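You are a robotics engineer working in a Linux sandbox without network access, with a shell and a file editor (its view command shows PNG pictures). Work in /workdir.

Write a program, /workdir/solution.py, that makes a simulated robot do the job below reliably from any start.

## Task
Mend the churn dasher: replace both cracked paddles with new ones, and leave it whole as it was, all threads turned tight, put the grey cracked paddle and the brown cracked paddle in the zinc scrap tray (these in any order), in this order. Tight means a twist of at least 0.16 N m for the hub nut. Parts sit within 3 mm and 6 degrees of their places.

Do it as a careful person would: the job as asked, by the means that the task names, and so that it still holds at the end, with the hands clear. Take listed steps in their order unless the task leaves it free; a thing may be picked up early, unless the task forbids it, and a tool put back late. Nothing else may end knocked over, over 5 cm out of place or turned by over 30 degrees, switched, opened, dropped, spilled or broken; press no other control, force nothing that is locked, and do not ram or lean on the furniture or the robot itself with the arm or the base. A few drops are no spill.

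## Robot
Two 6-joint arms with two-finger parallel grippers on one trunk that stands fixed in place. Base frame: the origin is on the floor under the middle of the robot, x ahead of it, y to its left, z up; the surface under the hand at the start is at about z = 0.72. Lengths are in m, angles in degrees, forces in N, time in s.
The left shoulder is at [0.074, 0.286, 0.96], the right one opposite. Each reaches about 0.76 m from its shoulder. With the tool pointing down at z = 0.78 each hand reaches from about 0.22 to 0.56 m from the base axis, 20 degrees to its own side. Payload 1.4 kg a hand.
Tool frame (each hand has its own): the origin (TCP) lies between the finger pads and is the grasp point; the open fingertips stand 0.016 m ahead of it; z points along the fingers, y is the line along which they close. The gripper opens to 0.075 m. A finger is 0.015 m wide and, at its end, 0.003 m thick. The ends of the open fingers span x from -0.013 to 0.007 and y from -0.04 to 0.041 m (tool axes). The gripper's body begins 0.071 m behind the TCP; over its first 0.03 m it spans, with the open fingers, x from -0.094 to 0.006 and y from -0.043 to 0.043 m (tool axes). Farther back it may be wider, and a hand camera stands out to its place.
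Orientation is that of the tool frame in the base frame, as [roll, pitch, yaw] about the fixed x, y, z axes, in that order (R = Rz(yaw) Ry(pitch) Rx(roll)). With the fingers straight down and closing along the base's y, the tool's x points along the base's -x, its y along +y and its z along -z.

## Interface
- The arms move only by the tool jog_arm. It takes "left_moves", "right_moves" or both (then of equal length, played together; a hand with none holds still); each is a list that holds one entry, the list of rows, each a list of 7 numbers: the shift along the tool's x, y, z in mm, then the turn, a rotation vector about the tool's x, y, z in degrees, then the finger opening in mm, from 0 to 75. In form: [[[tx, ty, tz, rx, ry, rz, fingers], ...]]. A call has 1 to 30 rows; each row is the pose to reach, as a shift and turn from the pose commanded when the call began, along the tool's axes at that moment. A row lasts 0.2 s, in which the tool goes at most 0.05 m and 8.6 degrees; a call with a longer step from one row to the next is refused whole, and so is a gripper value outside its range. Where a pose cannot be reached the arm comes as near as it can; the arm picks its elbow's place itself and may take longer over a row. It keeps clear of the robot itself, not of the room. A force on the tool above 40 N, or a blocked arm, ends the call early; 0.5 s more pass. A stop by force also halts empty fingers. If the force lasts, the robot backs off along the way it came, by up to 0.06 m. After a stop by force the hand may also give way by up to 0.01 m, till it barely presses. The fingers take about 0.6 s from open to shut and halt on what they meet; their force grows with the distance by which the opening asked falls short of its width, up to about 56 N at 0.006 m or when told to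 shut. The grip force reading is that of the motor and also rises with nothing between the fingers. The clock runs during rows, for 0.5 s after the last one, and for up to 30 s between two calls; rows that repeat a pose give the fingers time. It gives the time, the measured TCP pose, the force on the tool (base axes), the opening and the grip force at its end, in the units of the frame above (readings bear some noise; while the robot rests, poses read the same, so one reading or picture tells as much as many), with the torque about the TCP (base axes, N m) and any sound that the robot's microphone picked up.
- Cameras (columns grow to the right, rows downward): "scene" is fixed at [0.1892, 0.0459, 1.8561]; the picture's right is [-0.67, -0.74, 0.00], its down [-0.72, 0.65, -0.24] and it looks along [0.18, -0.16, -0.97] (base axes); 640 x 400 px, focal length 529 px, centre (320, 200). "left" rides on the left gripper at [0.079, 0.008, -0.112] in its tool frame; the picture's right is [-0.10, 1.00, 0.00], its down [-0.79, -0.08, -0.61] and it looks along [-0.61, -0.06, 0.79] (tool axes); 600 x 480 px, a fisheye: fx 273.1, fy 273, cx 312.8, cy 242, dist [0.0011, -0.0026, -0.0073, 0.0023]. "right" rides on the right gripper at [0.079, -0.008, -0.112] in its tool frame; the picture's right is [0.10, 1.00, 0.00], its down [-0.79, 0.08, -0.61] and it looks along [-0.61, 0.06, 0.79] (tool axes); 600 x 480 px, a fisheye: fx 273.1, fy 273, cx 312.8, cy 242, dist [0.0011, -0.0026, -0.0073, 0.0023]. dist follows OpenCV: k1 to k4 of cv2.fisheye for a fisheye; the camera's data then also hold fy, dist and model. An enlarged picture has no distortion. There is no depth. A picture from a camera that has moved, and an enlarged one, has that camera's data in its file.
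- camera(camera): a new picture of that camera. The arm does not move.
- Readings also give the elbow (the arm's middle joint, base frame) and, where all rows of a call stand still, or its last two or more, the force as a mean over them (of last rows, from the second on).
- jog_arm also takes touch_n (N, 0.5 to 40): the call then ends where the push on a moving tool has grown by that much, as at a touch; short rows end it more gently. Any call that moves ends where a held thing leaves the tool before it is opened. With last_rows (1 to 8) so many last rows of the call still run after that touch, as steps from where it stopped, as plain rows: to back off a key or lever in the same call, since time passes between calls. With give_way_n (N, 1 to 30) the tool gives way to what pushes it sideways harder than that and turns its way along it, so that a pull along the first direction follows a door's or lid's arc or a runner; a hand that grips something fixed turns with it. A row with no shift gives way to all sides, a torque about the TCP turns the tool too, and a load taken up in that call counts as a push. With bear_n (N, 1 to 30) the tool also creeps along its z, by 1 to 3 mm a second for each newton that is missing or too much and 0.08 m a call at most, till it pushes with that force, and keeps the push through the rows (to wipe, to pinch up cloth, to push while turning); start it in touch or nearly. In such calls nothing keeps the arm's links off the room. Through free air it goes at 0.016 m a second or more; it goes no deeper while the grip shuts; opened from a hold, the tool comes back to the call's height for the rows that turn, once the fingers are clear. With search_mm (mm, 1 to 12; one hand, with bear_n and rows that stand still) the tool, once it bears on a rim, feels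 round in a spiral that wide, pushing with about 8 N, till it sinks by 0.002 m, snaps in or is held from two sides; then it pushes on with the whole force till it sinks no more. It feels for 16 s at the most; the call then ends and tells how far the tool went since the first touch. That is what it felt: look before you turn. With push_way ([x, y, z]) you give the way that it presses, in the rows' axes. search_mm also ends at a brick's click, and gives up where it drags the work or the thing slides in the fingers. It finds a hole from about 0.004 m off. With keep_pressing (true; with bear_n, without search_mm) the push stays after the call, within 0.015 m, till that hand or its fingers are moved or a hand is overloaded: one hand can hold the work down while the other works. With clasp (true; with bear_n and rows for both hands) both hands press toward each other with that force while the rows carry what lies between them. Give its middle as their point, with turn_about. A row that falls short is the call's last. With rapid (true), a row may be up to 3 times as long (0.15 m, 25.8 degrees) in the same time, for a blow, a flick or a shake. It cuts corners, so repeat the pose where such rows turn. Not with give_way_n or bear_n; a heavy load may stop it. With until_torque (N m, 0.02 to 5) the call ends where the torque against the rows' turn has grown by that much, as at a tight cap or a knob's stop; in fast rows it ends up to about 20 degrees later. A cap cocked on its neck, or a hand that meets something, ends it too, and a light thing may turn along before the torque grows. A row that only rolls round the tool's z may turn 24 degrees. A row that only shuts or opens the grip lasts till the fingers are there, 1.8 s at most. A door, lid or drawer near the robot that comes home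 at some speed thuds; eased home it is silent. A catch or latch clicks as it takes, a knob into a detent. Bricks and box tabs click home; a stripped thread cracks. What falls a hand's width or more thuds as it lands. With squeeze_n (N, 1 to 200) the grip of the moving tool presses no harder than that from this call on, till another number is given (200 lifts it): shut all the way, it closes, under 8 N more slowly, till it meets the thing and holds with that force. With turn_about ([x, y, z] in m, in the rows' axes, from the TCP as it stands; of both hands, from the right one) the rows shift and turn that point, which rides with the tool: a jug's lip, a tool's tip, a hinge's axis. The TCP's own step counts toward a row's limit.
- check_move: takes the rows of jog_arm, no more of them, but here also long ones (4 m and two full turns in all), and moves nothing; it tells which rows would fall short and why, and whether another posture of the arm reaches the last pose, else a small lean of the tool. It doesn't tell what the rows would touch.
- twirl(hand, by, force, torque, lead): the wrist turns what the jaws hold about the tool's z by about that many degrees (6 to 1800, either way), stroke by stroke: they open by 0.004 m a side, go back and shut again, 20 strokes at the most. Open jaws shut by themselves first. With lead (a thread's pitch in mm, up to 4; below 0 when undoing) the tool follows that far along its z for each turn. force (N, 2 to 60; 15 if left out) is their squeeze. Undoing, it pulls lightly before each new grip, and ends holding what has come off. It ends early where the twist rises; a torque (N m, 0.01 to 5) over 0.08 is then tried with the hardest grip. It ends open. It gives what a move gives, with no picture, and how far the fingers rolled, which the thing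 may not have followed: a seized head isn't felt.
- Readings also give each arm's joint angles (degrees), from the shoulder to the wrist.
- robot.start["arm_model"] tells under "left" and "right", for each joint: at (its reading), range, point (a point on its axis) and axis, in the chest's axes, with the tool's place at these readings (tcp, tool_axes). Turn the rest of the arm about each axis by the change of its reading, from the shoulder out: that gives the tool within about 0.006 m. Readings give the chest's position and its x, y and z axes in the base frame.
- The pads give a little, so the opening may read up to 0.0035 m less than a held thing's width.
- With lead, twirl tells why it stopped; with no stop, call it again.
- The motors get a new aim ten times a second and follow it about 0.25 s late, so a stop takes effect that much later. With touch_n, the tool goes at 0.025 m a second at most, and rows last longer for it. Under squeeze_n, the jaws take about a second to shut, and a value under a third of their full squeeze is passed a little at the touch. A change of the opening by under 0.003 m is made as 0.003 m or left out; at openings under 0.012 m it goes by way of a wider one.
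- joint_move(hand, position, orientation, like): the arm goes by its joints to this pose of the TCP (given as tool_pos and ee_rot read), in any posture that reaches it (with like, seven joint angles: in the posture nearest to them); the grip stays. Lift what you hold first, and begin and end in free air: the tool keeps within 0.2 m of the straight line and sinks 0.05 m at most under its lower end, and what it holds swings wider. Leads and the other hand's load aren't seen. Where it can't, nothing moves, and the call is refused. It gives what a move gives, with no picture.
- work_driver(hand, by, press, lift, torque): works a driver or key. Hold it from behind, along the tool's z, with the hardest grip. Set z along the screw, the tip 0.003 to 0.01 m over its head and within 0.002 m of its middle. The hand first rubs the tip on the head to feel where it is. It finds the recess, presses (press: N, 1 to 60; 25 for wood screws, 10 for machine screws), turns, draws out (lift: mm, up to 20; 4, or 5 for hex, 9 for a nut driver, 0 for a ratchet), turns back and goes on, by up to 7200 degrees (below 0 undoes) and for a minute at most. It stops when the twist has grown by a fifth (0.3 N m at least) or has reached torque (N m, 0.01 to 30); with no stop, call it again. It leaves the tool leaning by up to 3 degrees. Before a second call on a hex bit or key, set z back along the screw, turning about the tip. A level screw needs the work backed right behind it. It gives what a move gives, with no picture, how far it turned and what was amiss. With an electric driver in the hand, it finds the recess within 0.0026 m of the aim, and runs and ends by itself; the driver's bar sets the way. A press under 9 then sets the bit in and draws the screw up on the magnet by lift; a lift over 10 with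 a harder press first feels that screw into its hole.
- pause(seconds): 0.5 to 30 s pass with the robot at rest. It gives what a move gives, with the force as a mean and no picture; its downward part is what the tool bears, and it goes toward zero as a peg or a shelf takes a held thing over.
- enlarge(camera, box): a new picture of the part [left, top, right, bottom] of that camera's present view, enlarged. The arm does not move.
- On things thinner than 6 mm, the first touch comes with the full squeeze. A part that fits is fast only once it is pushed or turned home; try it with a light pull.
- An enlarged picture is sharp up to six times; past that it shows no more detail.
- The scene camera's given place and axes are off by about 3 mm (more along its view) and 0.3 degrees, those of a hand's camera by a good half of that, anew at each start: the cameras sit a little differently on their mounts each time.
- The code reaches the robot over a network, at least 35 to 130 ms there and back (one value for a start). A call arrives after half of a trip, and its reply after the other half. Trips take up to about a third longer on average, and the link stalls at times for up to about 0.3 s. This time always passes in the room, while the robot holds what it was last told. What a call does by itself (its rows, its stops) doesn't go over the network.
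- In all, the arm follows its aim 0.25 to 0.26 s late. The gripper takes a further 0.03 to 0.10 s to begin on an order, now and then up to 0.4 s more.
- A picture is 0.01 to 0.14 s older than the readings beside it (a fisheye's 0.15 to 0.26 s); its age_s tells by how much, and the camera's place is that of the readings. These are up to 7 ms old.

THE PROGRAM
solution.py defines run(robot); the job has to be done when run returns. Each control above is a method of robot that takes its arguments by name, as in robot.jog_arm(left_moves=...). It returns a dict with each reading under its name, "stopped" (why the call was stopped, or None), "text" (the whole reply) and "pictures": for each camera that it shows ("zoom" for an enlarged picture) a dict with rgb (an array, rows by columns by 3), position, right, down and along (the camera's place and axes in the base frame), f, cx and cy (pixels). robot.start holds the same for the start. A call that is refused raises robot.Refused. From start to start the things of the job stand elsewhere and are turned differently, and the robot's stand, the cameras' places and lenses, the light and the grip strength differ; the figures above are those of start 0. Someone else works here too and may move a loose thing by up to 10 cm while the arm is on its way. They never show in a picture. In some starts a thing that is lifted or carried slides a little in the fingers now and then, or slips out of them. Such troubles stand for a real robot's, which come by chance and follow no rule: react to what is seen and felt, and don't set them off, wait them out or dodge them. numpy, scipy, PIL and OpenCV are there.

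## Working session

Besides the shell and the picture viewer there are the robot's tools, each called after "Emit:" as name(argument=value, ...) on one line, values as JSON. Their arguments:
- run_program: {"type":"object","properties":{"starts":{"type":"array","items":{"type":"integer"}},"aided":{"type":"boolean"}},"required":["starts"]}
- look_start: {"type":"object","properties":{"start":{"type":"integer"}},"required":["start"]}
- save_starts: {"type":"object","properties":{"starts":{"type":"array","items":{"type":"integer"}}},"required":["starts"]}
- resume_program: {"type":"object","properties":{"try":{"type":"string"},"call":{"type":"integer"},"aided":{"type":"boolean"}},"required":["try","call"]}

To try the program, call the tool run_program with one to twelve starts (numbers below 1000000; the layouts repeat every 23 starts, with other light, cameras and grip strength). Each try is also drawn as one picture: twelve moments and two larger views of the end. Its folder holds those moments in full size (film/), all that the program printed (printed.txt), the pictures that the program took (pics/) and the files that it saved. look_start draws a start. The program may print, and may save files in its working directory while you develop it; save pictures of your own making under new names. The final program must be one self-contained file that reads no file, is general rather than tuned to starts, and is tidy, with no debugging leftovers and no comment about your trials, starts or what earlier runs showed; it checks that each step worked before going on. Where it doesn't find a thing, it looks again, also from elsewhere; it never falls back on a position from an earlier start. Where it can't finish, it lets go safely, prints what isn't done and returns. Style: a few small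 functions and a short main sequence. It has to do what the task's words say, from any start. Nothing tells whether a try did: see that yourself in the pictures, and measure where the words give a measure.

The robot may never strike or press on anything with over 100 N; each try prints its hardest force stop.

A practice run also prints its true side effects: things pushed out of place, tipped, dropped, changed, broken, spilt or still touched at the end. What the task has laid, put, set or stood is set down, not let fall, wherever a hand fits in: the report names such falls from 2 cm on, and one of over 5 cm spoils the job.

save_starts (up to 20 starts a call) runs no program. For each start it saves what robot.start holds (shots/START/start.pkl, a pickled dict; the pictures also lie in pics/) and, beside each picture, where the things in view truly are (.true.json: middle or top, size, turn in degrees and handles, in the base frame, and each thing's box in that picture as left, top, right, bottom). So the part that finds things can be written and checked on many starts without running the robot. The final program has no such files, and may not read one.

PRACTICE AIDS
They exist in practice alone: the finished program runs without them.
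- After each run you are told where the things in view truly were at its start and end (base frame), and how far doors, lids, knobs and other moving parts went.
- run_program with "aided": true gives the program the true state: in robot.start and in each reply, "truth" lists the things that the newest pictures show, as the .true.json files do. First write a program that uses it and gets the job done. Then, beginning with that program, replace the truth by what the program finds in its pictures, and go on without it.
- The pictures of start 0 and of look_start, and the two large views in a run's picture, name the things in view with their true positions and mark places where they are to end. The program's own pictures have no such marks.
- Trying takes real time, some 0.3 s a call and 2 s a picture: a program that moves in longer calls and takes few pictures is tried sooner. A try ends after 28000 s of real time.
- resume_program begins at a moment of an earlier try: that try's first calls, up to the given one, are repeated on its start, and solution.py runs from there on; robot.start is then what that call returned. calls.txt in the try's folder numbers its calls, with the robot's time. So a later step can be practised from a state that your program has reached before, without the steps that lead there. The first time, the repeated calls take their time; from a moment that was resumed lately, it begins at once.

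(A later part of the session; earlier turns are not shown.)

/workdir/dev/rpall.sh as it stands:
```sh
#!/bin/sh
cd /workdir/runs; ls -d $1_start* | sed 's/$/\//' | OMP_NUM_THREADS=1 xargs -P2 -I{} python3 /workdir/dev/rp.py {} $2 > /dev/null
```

View /workdir/v/a.png

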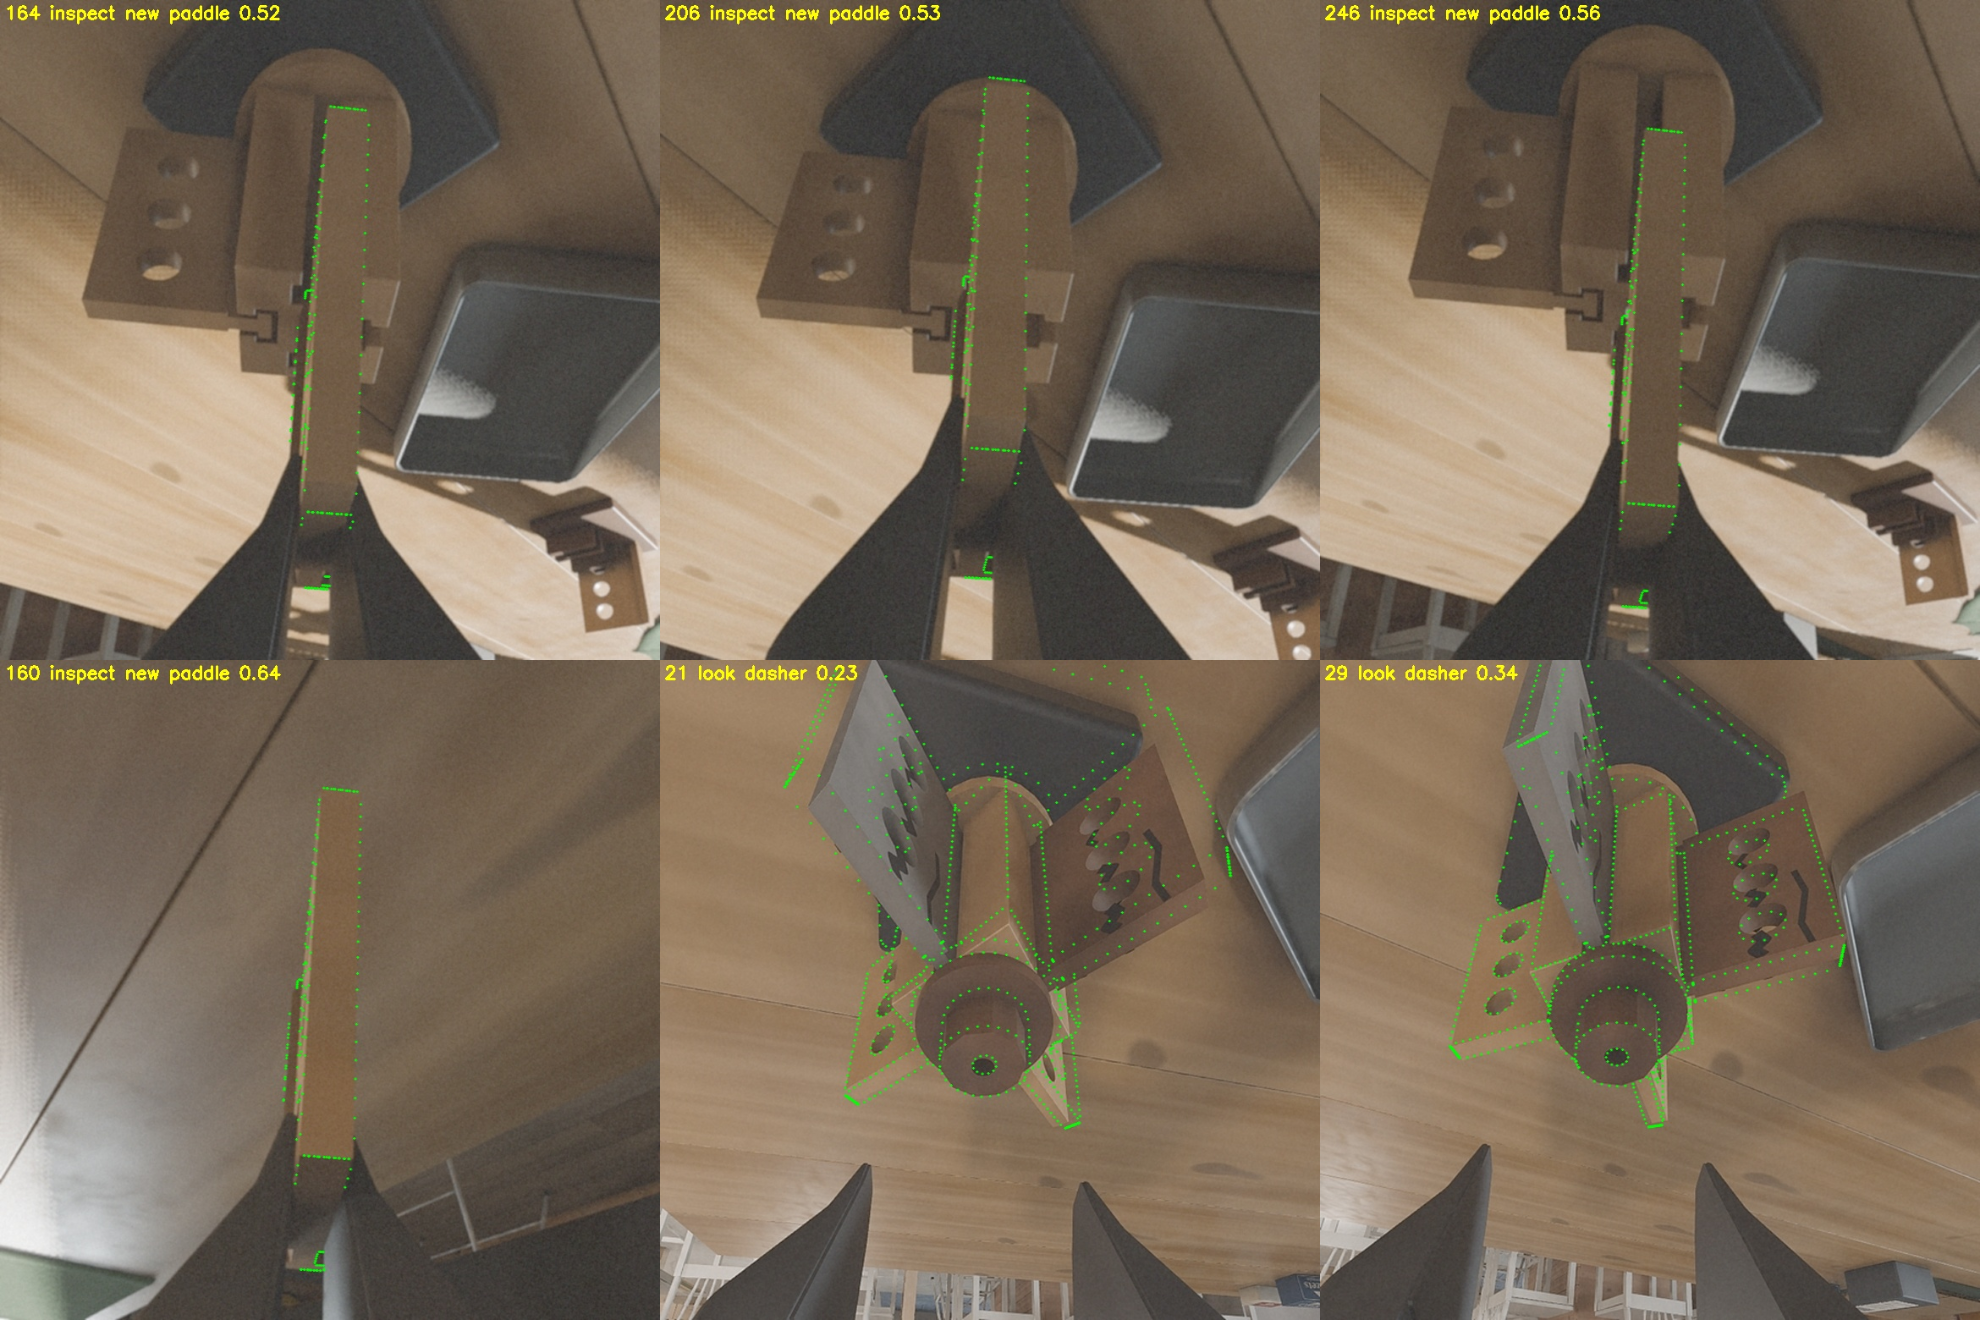

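```bash
cd /workdir/dev; cat ld2.py; cat t46.py | head -40; (OMP_NUM_THREADS=1 sh rpall.sh 022 >/dev/null 2>&1 &) ; sleep 1; cd ../runs; cat 013_start*/log.txt | grep -c TRUE-EST
```

```text
import sys,glob,pickle,time,types,os
exec(''.join(open('/workdir/dev/%s.py'%f).read() for f in('p1_geo','p2_vis','p3_arm','p4_job','p5_do')))
np.set_printoptions(precision=2,suppress=True,linewidth=200)
def load(f):
    d=pickle.load(open(f,'rb'));v=View(dict(rgb=cv2.imread(d['pic'])[:,:,::-1],f=d['f'],cx=d['c'][0]+.5,cy=d['c'][1]+.5),d['pose'],d['cover'] and Shape(*d['cover']));d['sh']=Shape(*d['shape'])
    return d,v
def terr(d,P):
    k=d['kind'];kind=NUT if 'nut' in k else HUB if 'dasher' in k else TRAY if 'tray' in k else REST if 'rest' in k else PADDLE
    c=(P@shift(z=.012 if kind is NUT else .075 if kind is HUB else .015 if kind is TRAY else .0165 if kind is REST else 0))[:3,3]
    key={id(NUT):'hub nut',id(HUB):'dasher hub',id(TRAY):'tray',id(REST):'rest',id(PADDLE):'paddle'}[id(kind)]
    t=[t for t in d['truth'] if key in t['name'] and 'centre' in t and (key=='rest' or 'rest' not in t['name'])]
    if not t: return 999
    return min(norm(t['centre']-c) for t in t)*1e3
def draw(view,items,z=1.0):
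    im=cv2.resize((255*(view.rgb[:,:,::-1]/255.)**.6).astype(np.uint8),None,fx=z,fy=z,interpolation=cv2.INTER_CUBIC)
    for (s,T),col in zip(items,[(0,255,0),(255,0,255),(0,255,255),(255,255,0)]*5):
        for a in view.project(view.marks(s,T)[0],T)[1]: cv2.circle(im,tuple(np.round(((a+.5)*z-.5)*8).astype(int)),9,col,-1,cv2.LINE_AA,3)
    return im
def tile(ims,out,cols=3,S=640):
    o=[]
    for im in ims:
        k=S/max(im.shape);im=cv2.resize(im,None,fx=k,fy=k,interpolation=cv2.INTER_AREA);t=np.zeros((S,S,3),np.uint8);t[:im.shape[0],:im.shape[1]]=im[:S,:S];o.append(t)
    while len(o)%cols: o.append(o[0]*0)
    cv2.imwrite(out,np.vstack([np.hstack(o[i:i+cols]) for i in range(0,len(o),cols)]))
exec(open('ld2.py').read())
import re
def hand_of(d):
    side='left' if False else None
    return None
MOUNT={}
for s in('left','right'):
    st=pickle.load(open('/workdir/shots/0/start.pkl','rb'));p=shift(*st[s+'_tool_pos']);p[:3,:3]=Rotation.from_euler('xyz',st[s+'_ee_rot'],degrees=True).as_matrix();MOUNT[s]=inv(p)@picture_pose(st['pictures'][s])
def hand(d,f):
    run=f.split('/')[-3];n=int(os.path.basename(f)[:3]);L=pickle.load(open('/workdir/runs/%s/rec.pkl'%run,'rb'));return d['pose']@inv(MOUNT[L[n][1]['camera']])
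def wd(A,B): return np.r_[(B[:3,3]-A[:3,3])*1e3,np.degrees(Rotation.from_matrix(B[:3,:3]@A[:3,:3].T).as_rotvec())].round(1)
def new(v,sh,H,P,keep=10):
    place=inv(H)@P
    prior=seen_from(inv(place),spread((0.006,0.0015,0.006),(1,10,1)))
    seeds=(shift(z=np.arange(-0.018,0.007,0.003))[:,None]@H@turn('y',np.arange(-21,22,3))@place).reshape(-1,4,4)
    st=v.search(sh,seeds,0.01,keep)
    return best(v.fit(sh,s,P,prior) for s in [P]+st)
if __name__=='__main__':
    ims=[]
    for a in sys.argv[1:]:
        r,n=a.split('/');f=glob.glob('/workdir/runs/%s/ov/%s*.pkl'%(r,n[:3]))[0];d,v=load(f);H=hand(d,f);P=d['start']
        t=time.time();ft=new(v,d['sh'],H,P)
        print(a,'old %.2f'%d['score'],wd(P,d['fit']),'%.0f'%terr(d,d['fit']),'new %.2f s%.0f'%(ft.score,ft.surprise),wd(P,ft.pose),'%.0f'%terr(d,ft.pose),'tilt %.0f'%np.degrees(np.arccos(ft.pose[2,2])),'%.1fs'%(time.time()-t))
        im=draw(v,[(d['sh'],ft.pose)]);cv2.putText(im,a,(5,30),0,1,(0,255,255),2);ims.append(im)
    tile(ims[:6],'../v/a.png')
2698
```

```bash
cd /workdir/dev; ls; cat build.sh; wc -l p*.py; ls ../runs | tail -15; ps aux | grep -c rp.py
```

```text
ba.py
build.sh
cal.pkl
ck.py
dbg.py
dev.txt
e1.py
e2.py
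e3.py
e4.py
e5.py
e6.py
e7.py
ed.py
ed6.py
ed7.py
embed.py
items.pkl
items2.pkl
kin.py
ld.py
ld2.py
lg.sh
lib0.py
m1.txt
m2.txt
mock.py
mont.py
o1.txt
o2.txt
old
p1_geo.py
p2_vis.py
p3_arm.py
p4_job.py
p5_do.py
probe.py
rec.py
rp.py
rpall.sh
seq.pkl
sub.py
t1.py
t10.py
t11.py
t12.py
t13.py
t14.py
t15.py
t16.py
t17.py
t18.py
t19.py
t2.py
t20.py
t21.py
t22.py
t23.py
t24.py
t25.py
t26.py
t27.py
t28.py
t29.py
t3.py
t30.py
t31.py
t32.py
t33.py
t34.py
t35.py
t36.py
t37.py
t38.py
t4.py
t40.py
t41.py
t42.py
t43.py
t44.py
t45.py
t46.py
t47.py
t48.py
t49.py
t5.py
t50.py
t51.py
t52.py
t53.py
t54.py
t55.py
t56.py
t6.py
t7.py
t8.py
t9.py
vis0.py
x0.py
x1.py
#!/bin/sh
cd /workdir/dev; cat p1_geo.py p2_vis.py p3_arm.py p4_job.py p5_do.py "$@" > ../solution.py; python3 -m py_compile ../solution.py && echo built
  253 p1_geo.py
  180 p2_vis.py
  261 p3_arm.py
  231 p4_job.py
  441 p5_do.py
   26 probe.py
 1392 total
021_start103
021_start206
021_start48
022_start206
022_start209
022_start210
022_start211
022_start212
022_start213
022_start214
022_start215
022_start216
022_start217
022_start218
022_start51
1
```

```bash
cd /workdir/dev; cat p1_geo.py p2_vis.py
```

```text
"""Mends the churn dasher, then lays the cracked paddles in the scrap tray.

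Things are found by fitting their edges to the pictures, and each look through a
hand's camera also refines that arm's calibration. A part that no single grasp can
take to its goal is set down on the table on the way and grasped anew.
Lengths are in m, angles in degrees, and a pose is a 4 x 4 matrix.
"""
from collections import namedtuple
from itertools import product

import cv2
import numpy as np
from numpy.linalg import inv, norm, solve
from scipy.spatial import ConvexHull
from scipy.spatial.transform import Rotation

TABLE = 0.72
HUB_TOP, STUD_TOP = 0.1343, 0.150
NUT_HEIGHT, NUT_FLANGE, NUT_PITCH, THREAD = 0.024, 0.0065, 0.00125, 0.008
UP = np.array([0.0, 0.0, 1.0])


class Trouble(Exception):
    """A step did not work."""


# ---------------------------------------------------------------- poses

def shift(x=0.0, y=0.0, z=0.0):
    point = np.stack(np.broadcast_arrays(x, y, z), -1)
    pose = np.zeros(point.shape[:-1] + (4, 4)) + np.eye(4)
    pose[..., :3, 3] = point
    return pose


def turn(axis, degrees):
    i, j = {"x": (1, 2), "y": (2, 0), "z": (0, 1)}[axis]
    cos, sin = np.cos(np.radians(degrees)), np.sin(np.radians(degrees))
    pose = np.zeros(np.shape(degrees) + (4, 4)) + np.eye(4)
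    pose[..., i, i], pose[..., i, j], pose[..., j, i], pose[..., j, j] = cos, -sin, sin, cos
    return pose


def to_pose(vector):
    """The pose for a shift and a rotation vector (radians)."""
    pose = np.eye(4)
    pose[:3, :3], pose[:3, 3] = cv2.Rodrigues(np.array(vector[3:], float))[0], vector[:3]
    return pose


def to_vector(pose):
    return np.concatenate([pose[..., :3, 3], Rotation.from_matrix(pose[..., :3, :3]).as_rotvec()], -1)


def moved(pose, points):
    return points @ np.swapaxes(pose[..., :3, :3], -1, -2) + pose[..., None, :3, 3]


def apart(a, b):
    """The distance and the angle between two poses."""
    gap = inv(a) @ b
    cos = (np.trace(gap, axis1=-2, axis2=-1) - 2) / 2
    return norm(gap[..., :3, 3], axis=-1), np.degrees(np.arccos(cos.clip(-1, 1)))


def alike(a, b, distance, angle):
    gaps = apart(a, b)
    return (gaps[0] < distance) & (gaps[1] < angle)


def spread(shifts, degrees):
    """A pose's covariance from its deviations along and about each axis."""
    return np.diag(np.r_[np.ones(3) * shifts, np.ones(3) * np.radians(degrees)] ** 2)


def adjoint(pose):
    """Takes a small motion given in the frame `pose` to the parent frame."""
    axes = pose[:3, :3]
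    return np.block([[axes, np.cross(pose[:3, 3], axes.T).T], [np.zeros((3, 3)), axes]])


def seen_from(frame, covariance):
    return adjoint(frame) @ covariance @ adjoint(frame).T


def grid(xs, ys, yaws, stances=(np.eye(4),)):
    """Each stance at each place and heading."""
    x, y, yaw = np.meshgrid(xs, ys, yaws)
    return ((shift(x, y) @ turn("z", yaw)).reshape(-1, 1, 4, 4) @ stances).reshape(-1, 4, 4)


def hand_pose(point, yaw, lean):
    """Fingers down, camera toward `yaw`, the wrist leaning to the camera's side."""
    return shift(*point) @ turn("z", yaw) @ turn("x", 180) @ turn("y", -lean)


# ---------------------------------------------------------------- shapes

# marks: rows of a point on an edge, the edge's direction and its two faces' normals
# smooth: marks that show only on the outline; solids: convex bodies that hide marks
Shape = namedtuple("Shape", "marks smooth solids")


def solid(corners):
    planes = np.unique(ConvexHull(corners).equations.round(6), axis=0)
    return Shape(np.zeros((0, 4, 3)), np.zeros(0, bool), [planes])


def block(outline, bottom, top):
    return solid([(x, y, z) for x, y in outline[::1 + len(outline) // 20] for z in (bottom, top)])


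def edges(outline, bottom, top, which="top bottom sides", round_=False, pace=0.004):
    """Marks along the edges of an upright prism."""
    outline = np.c_[outline, np.zeros(len(outline))]
    sides = np.roll(outline, -1, 0) - outline
    normals = np.cross(sides, UP) / norm(sides, axis=1)[:, None]
    marks, smooth = [], []
    for k, (corner, side, normal) in enumerate(zip(outline, sides, normals)):
        lines = {"top": (corner + top * UP, side, UP),
                 "bottom": (corner + bottom * UP, side, -UP),
                 "sides": (corner + bottom * UP, (top - bottom) * UP, normals[k - 1])}
        for name in which.split():
            start, line, other = lines[name]
            count = max(1, round(norm(line) / min(pace, pace if round_ else norm(line) / 5)))
            marks += [(start + line * (i + 1) / (count + 1), line / norm(line), normal, other)
                      for i in range(count)]
            smooth += [round_ and name == "sides"] * count
    return Shape(np.array(marks), np.array(smooth), [])


def prism(outline, bottom, top, *args, **options):
    return join(edges(outline, bottom, top, *args, **options), block(outline, bottom, top))


def ring(radius, count=12):
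    """The edge of a hole in a face that looks up."""
    points = np.c_[circle(1, count), np.zeros(count)]
    marks = [(radius * point, np.cross(UP, point), UP, UP) for point in points]
    return Shape(np.array(marks), np.zeros(count, bool), [])


def circle(radius, count):
    angles = np.arange(count) * 2 * np.pi / count
    return radius * np.c_[np.cos(angles), np.sin(angles)]


def strip(x0, x1, width):
    return [(x0, -width / 2), (x1, -width / 2), (x1, width / 2), (x0, width / 2)]


def mirrored(half):
    return [(x, -y) for x, y in half] + half[::-1]


def rounded(length, width, radius):
    centres = np.array(strip(radius - length / 2, length / 2 - radius, width - 2 * radius))
    arc = circle(radius, 12)
    return [centres[k] + arc[(6 + 3 * k + i) % 12] for k in range(4) for i in range(4)]


def put(pose, shape):
    marks = shape.marks @ pose[:3, :3].T
    marks[:, 0] += pose[:3, 3]
    return Shape(marks, shape.smooth, [planes @ inv(pose) for planes in shape.solids])


def join(*shapes):
    return Shape(np.concatenate([shape.marks for shape in shapes]),
                 np.concatenate([shape.smooth for shape in shapes]),
                 [planes for shape in shapes for planes in shape.solids])


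def blank(shape):
    """The shape as something that only hides other things."""
    return Shape(shape.marks[:0], shape.smooth[:0], shape.solids)


# ---------------------------------------------------------------- the things of the job

# boxes: poses and half sizes of what a hand must keep clear of
# stances: how it rests on the table; twins: turns that leave it looking the same
Kind = namedtuple("Kind", "shape boxes stances twins grasps", defaults=[()])
Grasp = namedtuple("Grasp", "pose opening width cost")

TONGUE = [(-0.0312, 0.0058), (-0.0267, 0.0058), (-0.0267, 0.003), (-0.0161, 0.003)]
BLADE = strip(-0.0161, 0.0325, 0.009)
SLOT = [(0.026, 0.005), (0.0202, 0.005), (0.0202, 0.0082), (0.012, 0.0082)]
BODY = [np.linalg.matrix_power([[0, -1], [1, 0]], k) @ corner
        for k in range(4) for corner in [(0.026, -0.026)] + mirrored(SLOT)]


def nut_grasp(lean):
    return hand_pose((0, 0, 0.021), 0, lean) @ shift(z=-0.007)


# A paddle's frame is at its middle, with its T-shaped tongue toward -x.
# It stands on an end, lies on a face or, after a fall, may rest on a long edge.
PADDLE = Kind(
    join(edges(mirrored(TONGUE + [(-0.0161, 0.0045), (0.0325, 0.0045)]), -0.045, 0.045, "top bottom"),
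         *[edges(mirrored([end]), -0.045, 0.045, "top bottom", pace=0.0009) for end in (TONGUE[0], BLADE[2])],
         prism(strip(-0.0325, -0.026, 0.015), -0.035, 0.035, "sides"),
         prism(BLADE, -0.045, 0.045, "sides"),
         block(strip(-0.0312, -0.0267, 0.0116), -0.045, 0.045),
         block(strip(-0.0267, -0.0161, 0.006), -0.045, 0.045),
         *[put(shift(0.0095, -side * 0.0045, z) @ turn("x", side * 90), ring(0.0078))
           for side in (-1, 1) for z in (-0.025, 0, 0.025)]),
    [(shift(), (0.0325, 0.0075, 0.045))],
    np.array([shift(z=0.045), *(shift(z=0.006) @ turn("x", [90, -90]) @ turn("z", [-3, 3])),
              *(shift(z=0.032) @ turn("y", [90, -90]))]),
    turn("x", [0, 180]),
    [Grasp(hand_pose((0.004, 0, 0.031), yaw, lean), 36, 0.009, min(abs(lean - 20) / 80, 0.8))
     for yaw in (0, 180) for lean in (-68, -45, 0, 10, 20, 30, 40, 68)]
    + [Grasp(hand_pose((0, -0.006 * np.sign(yaw * lean), 0.02), yaw, lean) @ shift(z=-0.016),
             75, 0.065, 0.3) for yaw in (-90, 90) for lean in (-90, -72, -62, -50, 62, 72, 90)])
NUT = Kind(
    join(prism(circle(0.027, 48), 0, NUT_FLANGE, round_=True),
         prism(circle(0.0157, 30), NUT_FLANGE, NUT_HEIGHT, round_=True),
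         put(shift(z=NUT_HEIGHT), ring(0.0041)), put(turn("x", 180), ring(0.0041))),
    [(shift(z=NUT_HEIGHT / 2), (0.026, 0.026, NUT_HEIGHT / 2))],
    shift(z=[0]), turn("z", np.arange(0, 360, 15)),
    [Grasp(nut_grasp(lean), 60, 0.031, abs(lean - 18) / 40) for lean in (8, 18, 26)])
HUB = Kind(
    join(prism(rounded(0.109, 0.109, 0.004), 0, 0.018, round_=True, pace=0.008),
         prism(circle(0.0363, 40), 0.038, 0.044, "top", round_=True),
         prism(circle(0.004, 10), HUB_TOP, STUD_TOP, "sides", round_=True, pace=0.002),
         put(turn("z", 45), join(edges(BODY, 0, HUB_TOP, "top", round_=True, pace=0.002),
                                 prism(strip(-0.026, 0.026, 0.052), 0.044, HUB_TOP, "bottom sides")))),
    [(shift(z=0.01), (0.055, 0.055, 0.01)), (shift(z=0.075), (0.004, 0.004, 0.075)),
     (turn("z", 45) @ shift(z=HUB_TOP / 2), (0.026, 0.026, HUB_TOP / 2))],
    shift(z=[0]), turn("z", [0, 90, 180, 270]))
REST = Kind(
    join(prism(strip(-0.0416, 0.0416, 0.128), 0, 0.011),
         *[put(shift(y=y + side), prism(strip(-0.0115, 0.0355, 0.0085), 0.011, 0.033, "top sides"))
           for y in (-0.03, 0.03) for side in (-0.0094, 0.0094)]),
    [(shift(z=0.006), (0.042, 0.065, 0.006)), (shift(0.012, 0, 0.017), (0.024, 0.044, 0.017))],
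    shift(z=[0]), shift(z=[0]))
TRAY = Kind(
    join(edges(rounded(0.2, 0.15, 0.014), 0, 0.03, "top", round_=True, pace=0.006),
         edges(rounded(0.19, 0.14, 0.012), 0, 0.03, "bottom", round_=True, pace=0.006),
         block(rounded(0.186, 0.136, 0.012), 0, 0.004),
         *[put(wall, block(strip(-0.001, 0.001, length), 0, 0.029))
           for wall, length in [(shift(x), 0.13) for x in (-0.097, 0.097)]
           + [(shift(y=y) @ turn("z", 90), 0.18) for y in (-0.072, 0.072)]]),
    [(shift(z=0.002), (0.1, 0.075, 0.002))]
    + [(shift(x, 0, 0.015), (0.003, 0.075, 0.015)) for x in (-0.097, 0.097)]
    + [(shift(0, y, 0.015), (0.1, 0.003, 0.015)) for y in (-0.072, 0.072)],
    shift(z=[0]), turn("z", [0, 180]))

HUB_SLOTS = turn("z", [45, 135, 225, 315]) @ shift(0.0453, 0, 0.089)
REST_SLOTS = shift(-0.0005, [-0.03, 0.03], 0.0565)
NUT_SEAT = shift(z=HUB_TOP)
TRAY_FLOOR = shift(z=0.004)


# ---------------------------------------------------------------- pictures

Fit = namedtuple("Fit", "pose score covariance surprise")


def picture_pose(picture):
    pose = shift(*picture["position"])
    axes = np.c_[picture["right"], picture["down"], picture["along"]]
    pose[:3, :3] = Rotation.from_matrix(axes).as_matrix()
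    return pose


def enlarged(robot, camera, pixels):
    """An enlarged picture of the part of a camera's view that holds these pixels."""
    lens = robot.start["pictures"][camera]
    size, centre = lens["rgb"].shape[1::-1], (lens["cx"], lens["cy"])
    middle, half = (pixels.min(0) + pixels.max(0)) / 2, np.ptp(pixels, axis=0).max() / 2 + 12
    low = np.clip(middle - half, 0, np.subtract(size, 60))
    corners = np.array([low, np.clip(middle + half, low + 60, size)]) - centre
    if camera != "scene":  # a fisheye's rim would make the picture coarse
        corners *= min(1, lens["f"] / norm(abs(corners).max(0)))
    return robot.enlarge(camera=camera, box=[int(v) for v in (centre + corners).flat])["pictures"]["zoom"]


def in_sight(points, solids, eye):
    """Which of the points none of the solids hides from `eye`."""
    planes = np.concatenate(solids)
    firsts = np.cumsum([0] + [len(s) for s in solids[:-1]])
    near = points @ planes[:, :3].T + planes[:, 3] + 2e-4
    fall = near - (planes[:, :3] @ eye + planes[:, 3] + 2e-4)
    crossing = near / np.where(np.abs(fall) < 1e-12, -1e-12, fall)
    enters = np.maximum.reduceat(np.where(fall > 1e-12, crossing, 0), firsts, axis=1)
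    leaves = np.minimum.reduceat(np.where(fall > 1e-12, 1, crossing), firsts, axis=1)
    return (enters.clip(0) >= leaves.clip(None, 1)).all(1)


def best(fits):
    return max(fits, key=lambda fit: fit.score - 0.004 * fit.surprise)


class View:
    """A picture without distortion, its camera's pose and what hides things in it."""

    def __init__(self, picture, pose, cover):
        self.rgb, self.pose, self.cover = picture["rgb"], pose, cover
        self.focal, self.centre = picture["f"], np.array([picture["cx"], picture["cy"]]) - 0.5
        self.size = np.array(self.rgb.shape[1::-1])
        self.image = cv2.GaussianBlur(np.log(self.rgb.astype(np.float32) + 12), (0, 0), 0.8)
        self.maps = {}
        self.wary = False  # for a lost thing: most of it has to show, and marks that crowd count once

    def pixels(self, points):
        return points[:, :2] / points[:, 2:].clip(0.01) * self.focal + self.centre

    def colours(self, poses):
        """The picture's colours, on a log scale, at the origins of these poses."""
        pixels = self.pixels((inv(self.pose) @ poses)[..., :3, 3].reshape(-1, 3))
        x, y = pixels.round().astype(int).clip(0, self.size - 1).T
        return self.image[y, x].reshape(*poses.shape[:-2], 3)

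    def marks(self, shape, pose):
        """The marks of a shape that show, and how many are needed for a full score."""
        eye = (inv(pose) @ self.pose)[:3, 3]
        facing = np.einsum("nkd,nd->nk", shape.marks[:, 2:], eye - shape.marks[:, 0]) > 0
        marks = shape.marks[np.where(shape.smooth, facing[:, 0] != facing[:, 1], facing.any(1))]
        marks = marks[in_sight(marks[:, 0], shape.solids, eye)]
        if self.wary:
            points = moved(inv(self.pose) @ pose, marks[:, 0])
            cells = (points[:, :2] / points[:, 2:] * points[:, 2].mean() / 0.004).round()
            marks = marks[np.unique(cells @ (1, 1000), return_index=True)[1]]
        shown = in_sight(moved(pose, marks[:, 0]), self.cover.solids, self.pose[:3, 3])
        return marks[shown], (0.8 if self.wary else 0.35) * len(marks)

    def project(self, marks, pose, border=4):
        """The marks in the camera's frame, their pixels and the edges' normals there."""
        seen = inv(self.pose) @ pose
        points = moved(seen, marks[:, 0])
        pixels = self.pixels(points)
        along = self.pixels(points + 1e-3 * marks[:, 1] @ seen[:3, :3].T) - pixels
        length = norm(along, axis=1) + 1e-9
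        keep = ((pixels > border) & (pixels < self.size - 1 - border)).all(1)
        keep &= (points[:, 2] > 0.02) & (length * points[:, 2] > 2.5e-4 * self.focal)
        return points[keep], pixels[keep], (along[:, ::-1] * (1, -1) / length[:, None])[keep]

    def edges(self, pixels, normals, reach):
        """How far along each normal the picture's edge lies, and how clear it is."""
        step = max(1.0, reach / 3)
        count = int(3 * reach / step) + 4
        across = np.arange(-count, count + 1) * step
        along = normals[:, ::-1] * (1, -1)
        grid = (pixels[:, None, None] + normals[:, None, None] * across[:, None, None]
                + along[:, None, None] * np.arange(-3, 4)[:, None]).astype(np.float32)
        colours = cv2.remap(self.image, grid.reshape(len(pixels), -1, 2), None, cv2.INTER_LINEAR,
                            borderMode=cv2.BORDER_REPLICATE).reshape(*grid.shape[:3], 3).mean(2)
        change = norm(colours[:, 2:] - colours[:, :-2], axis=2)
        before, here, after = change[:, :-2], change[:, 1:-1], change[:, 2:]
        peak = (here >= before) & (here > after)
        bend = np.where(peak, before - 2 * here + after, -1)
        offsets = across[2:-2] + step * 0.5 * (before - after) / bend
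        grain = 0.04 + 1.5 * np.percentile(change, 30, axis=1)[:, None]
        weights = peak * here ** 2 / (here ** 2 + grain ** 2) * np.exp(-0.5 * (offsets / reach) ** 2)
        total = weights.sum(1)
        return (weights * offsets).sum(1) / (total + 1e-9), total / (total + 0.3), weights.max(1)

    def fit(self, shape, pose, expected, prior):
        """Draws the shape's pose onto the picture's edges; `prior` is its covariance about the expected one."""
        start, stiffness = inv(expected), inv(prior)
        for k, reach in enumerate((10, 7, 5, 4, 3, 2, 2, 1.5, 1.2, 1, 1)):
            if k % 4 == 0:
                marks, needed = self.marks(shape, pose)
            points, pixels, normals = self.project(marks, pose)
            if len(points) < 20:
                return Fit(pose, 0.0, prior, 0.0)
            offsets, weights, clear = self.edges(pixels, normals, reach)
            slope = np.c_[normals, -(normals * points[:, :2]).sum(1) / points[:, 2]]
            slope *= self.focal / points[:, 2:]
            jacobian = np.c_[slope, np.cross(points, slope)] @ adjoint(inv(self.pose) @ pose)
            weighted = jacobian.T * weights / (5 * reach ** 2)
            information = weighted @ jacobian + stiffness
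            pull = weighted @ offsets - stiffness @ to_vector(start @ pose)
            pose = pose @ to_pose(solve(information, pull))
        gap = to_vector(start @ pose)
        return Fit(pose, clear.sum() / (10 + max(len(clear), needed)), inv(information), gap @ stiffness @ gap)

    def edge_maps(self, cell):
        """Coarse maps of edge strength for twelve directions."""
        if cell not in self.maps:
            smooth = cv2.GaussianBlur(self.image, (0, 0), 0.45 * cell)
            dx, dy = cv2.Scharr(smooth, -1, 1, 0) / 16, cv2.Scharr(smooth, -1, 0, 1) / 16
            xx, yy, xy = (dx * dx).sum(2), (dy * dy).sum(2), (dx * dy).sum(2)
            strength = np.sqrt(np.hypot(xx - yy, 2 * xy))
            strength /= strength + 0.03 + cv2.blur(strength, (8 * cell, 8 * cell))
            angle = np.arctan2(2 * xy, xx - yy)
            maps = [cv2.GaussianBlur(strength * np.cos(angle - k * np.pi / 6).clip(0) ** 2,
                                     (0, 0), 0.6 * cell)[::cell, ::cell] for k in range(12)]
            self.maps[cell] = np.pad(maps - np.mean(maps, 0), ((0, 0), (60, 60), (60, 60)))
        return self.maps[cell]

    def slide(self, shape, pose, reach, cell):
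        """Slides a thing over the table, within reach, to where its outline matches best."""
        marks, needed = self.marks(shape, pose)
        points, pixels, normals = self.project(marks, pose, -10 * cell)
        if len(points) < 20:
            return -1.0, pose
        middle, maps = points.mean(0), self.edge_maps(cell)
        span = min(48, int(reach * self.focal / middle[2] / cell) + 1)
        windows = np.lib.stride_tricks.sliding_window_view(maps, (2 * span + 1,) * 2, (1, 2))
        way = np.round(np.arctan2(normals[:, 1], normals[:, 0]) * 12 / np.pi).astype(int) % 12
        left, top = (np.round(pixels / cell).astype(int) + 60 - span).T
        match = windows[way, top, left].sum(0) / (10 + max(len(points), needed))
        peak = np.unravel_index(match.argmax(), match.shape)
        offset = (np.array(peak[::-1]) - span) * cell * middle[2] / self.focal
        old, new = np.array([middle, middle + (*offset, 0)]) @ self.pose[:3, :3].T
        return match[peak], shift(*new * (old[2] * new[2] + 1e-3) / (new[2] ** 2 + 1e-3) - old) @ pose

    def search(self, shape, poses, reach, keep):
        """The likeliest poses of a thing, each at the height of one of these and near it."""
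        step = 1 if self.wary else 1 + len(shape.marks) // 400
        shape = Shape(shape.marks[::step], shape.smooth[::step], shape.solids)
        distance = norm(poses[:, :3, 3].mean(0) - self.pose[:3, 3])
        cell = int(np.clip(0.0025 * self.focal / distance, 2, 6))
        for count in (4 * keep, keep):
            found, poses = [self.slide(shape, pose, reach, cell) for pose in poses], []
            near = min(reach / 4, 0.006)
            for _, pose in sorted(found, key=lambda entry: -entry[0]):
                if len(poses) < count and not any(alike(pose, other, near, 1200 * near) for other in poses):
                    poses.append(pose)
            reach = min(reach, 0.025)
        return poses

    def ranges(self, pose):
        """Small shifts of a thing along the line of sight, where a fit is least sure."""
        return shift(*np.outer(pose[:3, 3] - self.pose[:3, 3], (0, -0.02, 0.02, -0.045, 0.045)))

    def locate(self, shape, poses, prior, reach):
        """The best fit of a thing that lies within reach of one of these poses."""
        starts = self.search(shape, (self.ranges(poses[0])[:, None] @ poses).reshape(-1, 4, 4), reach, 6)
        return best(self.fit(shape, start, poses[0], prior) for start in [poses[0]] + starts)
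```

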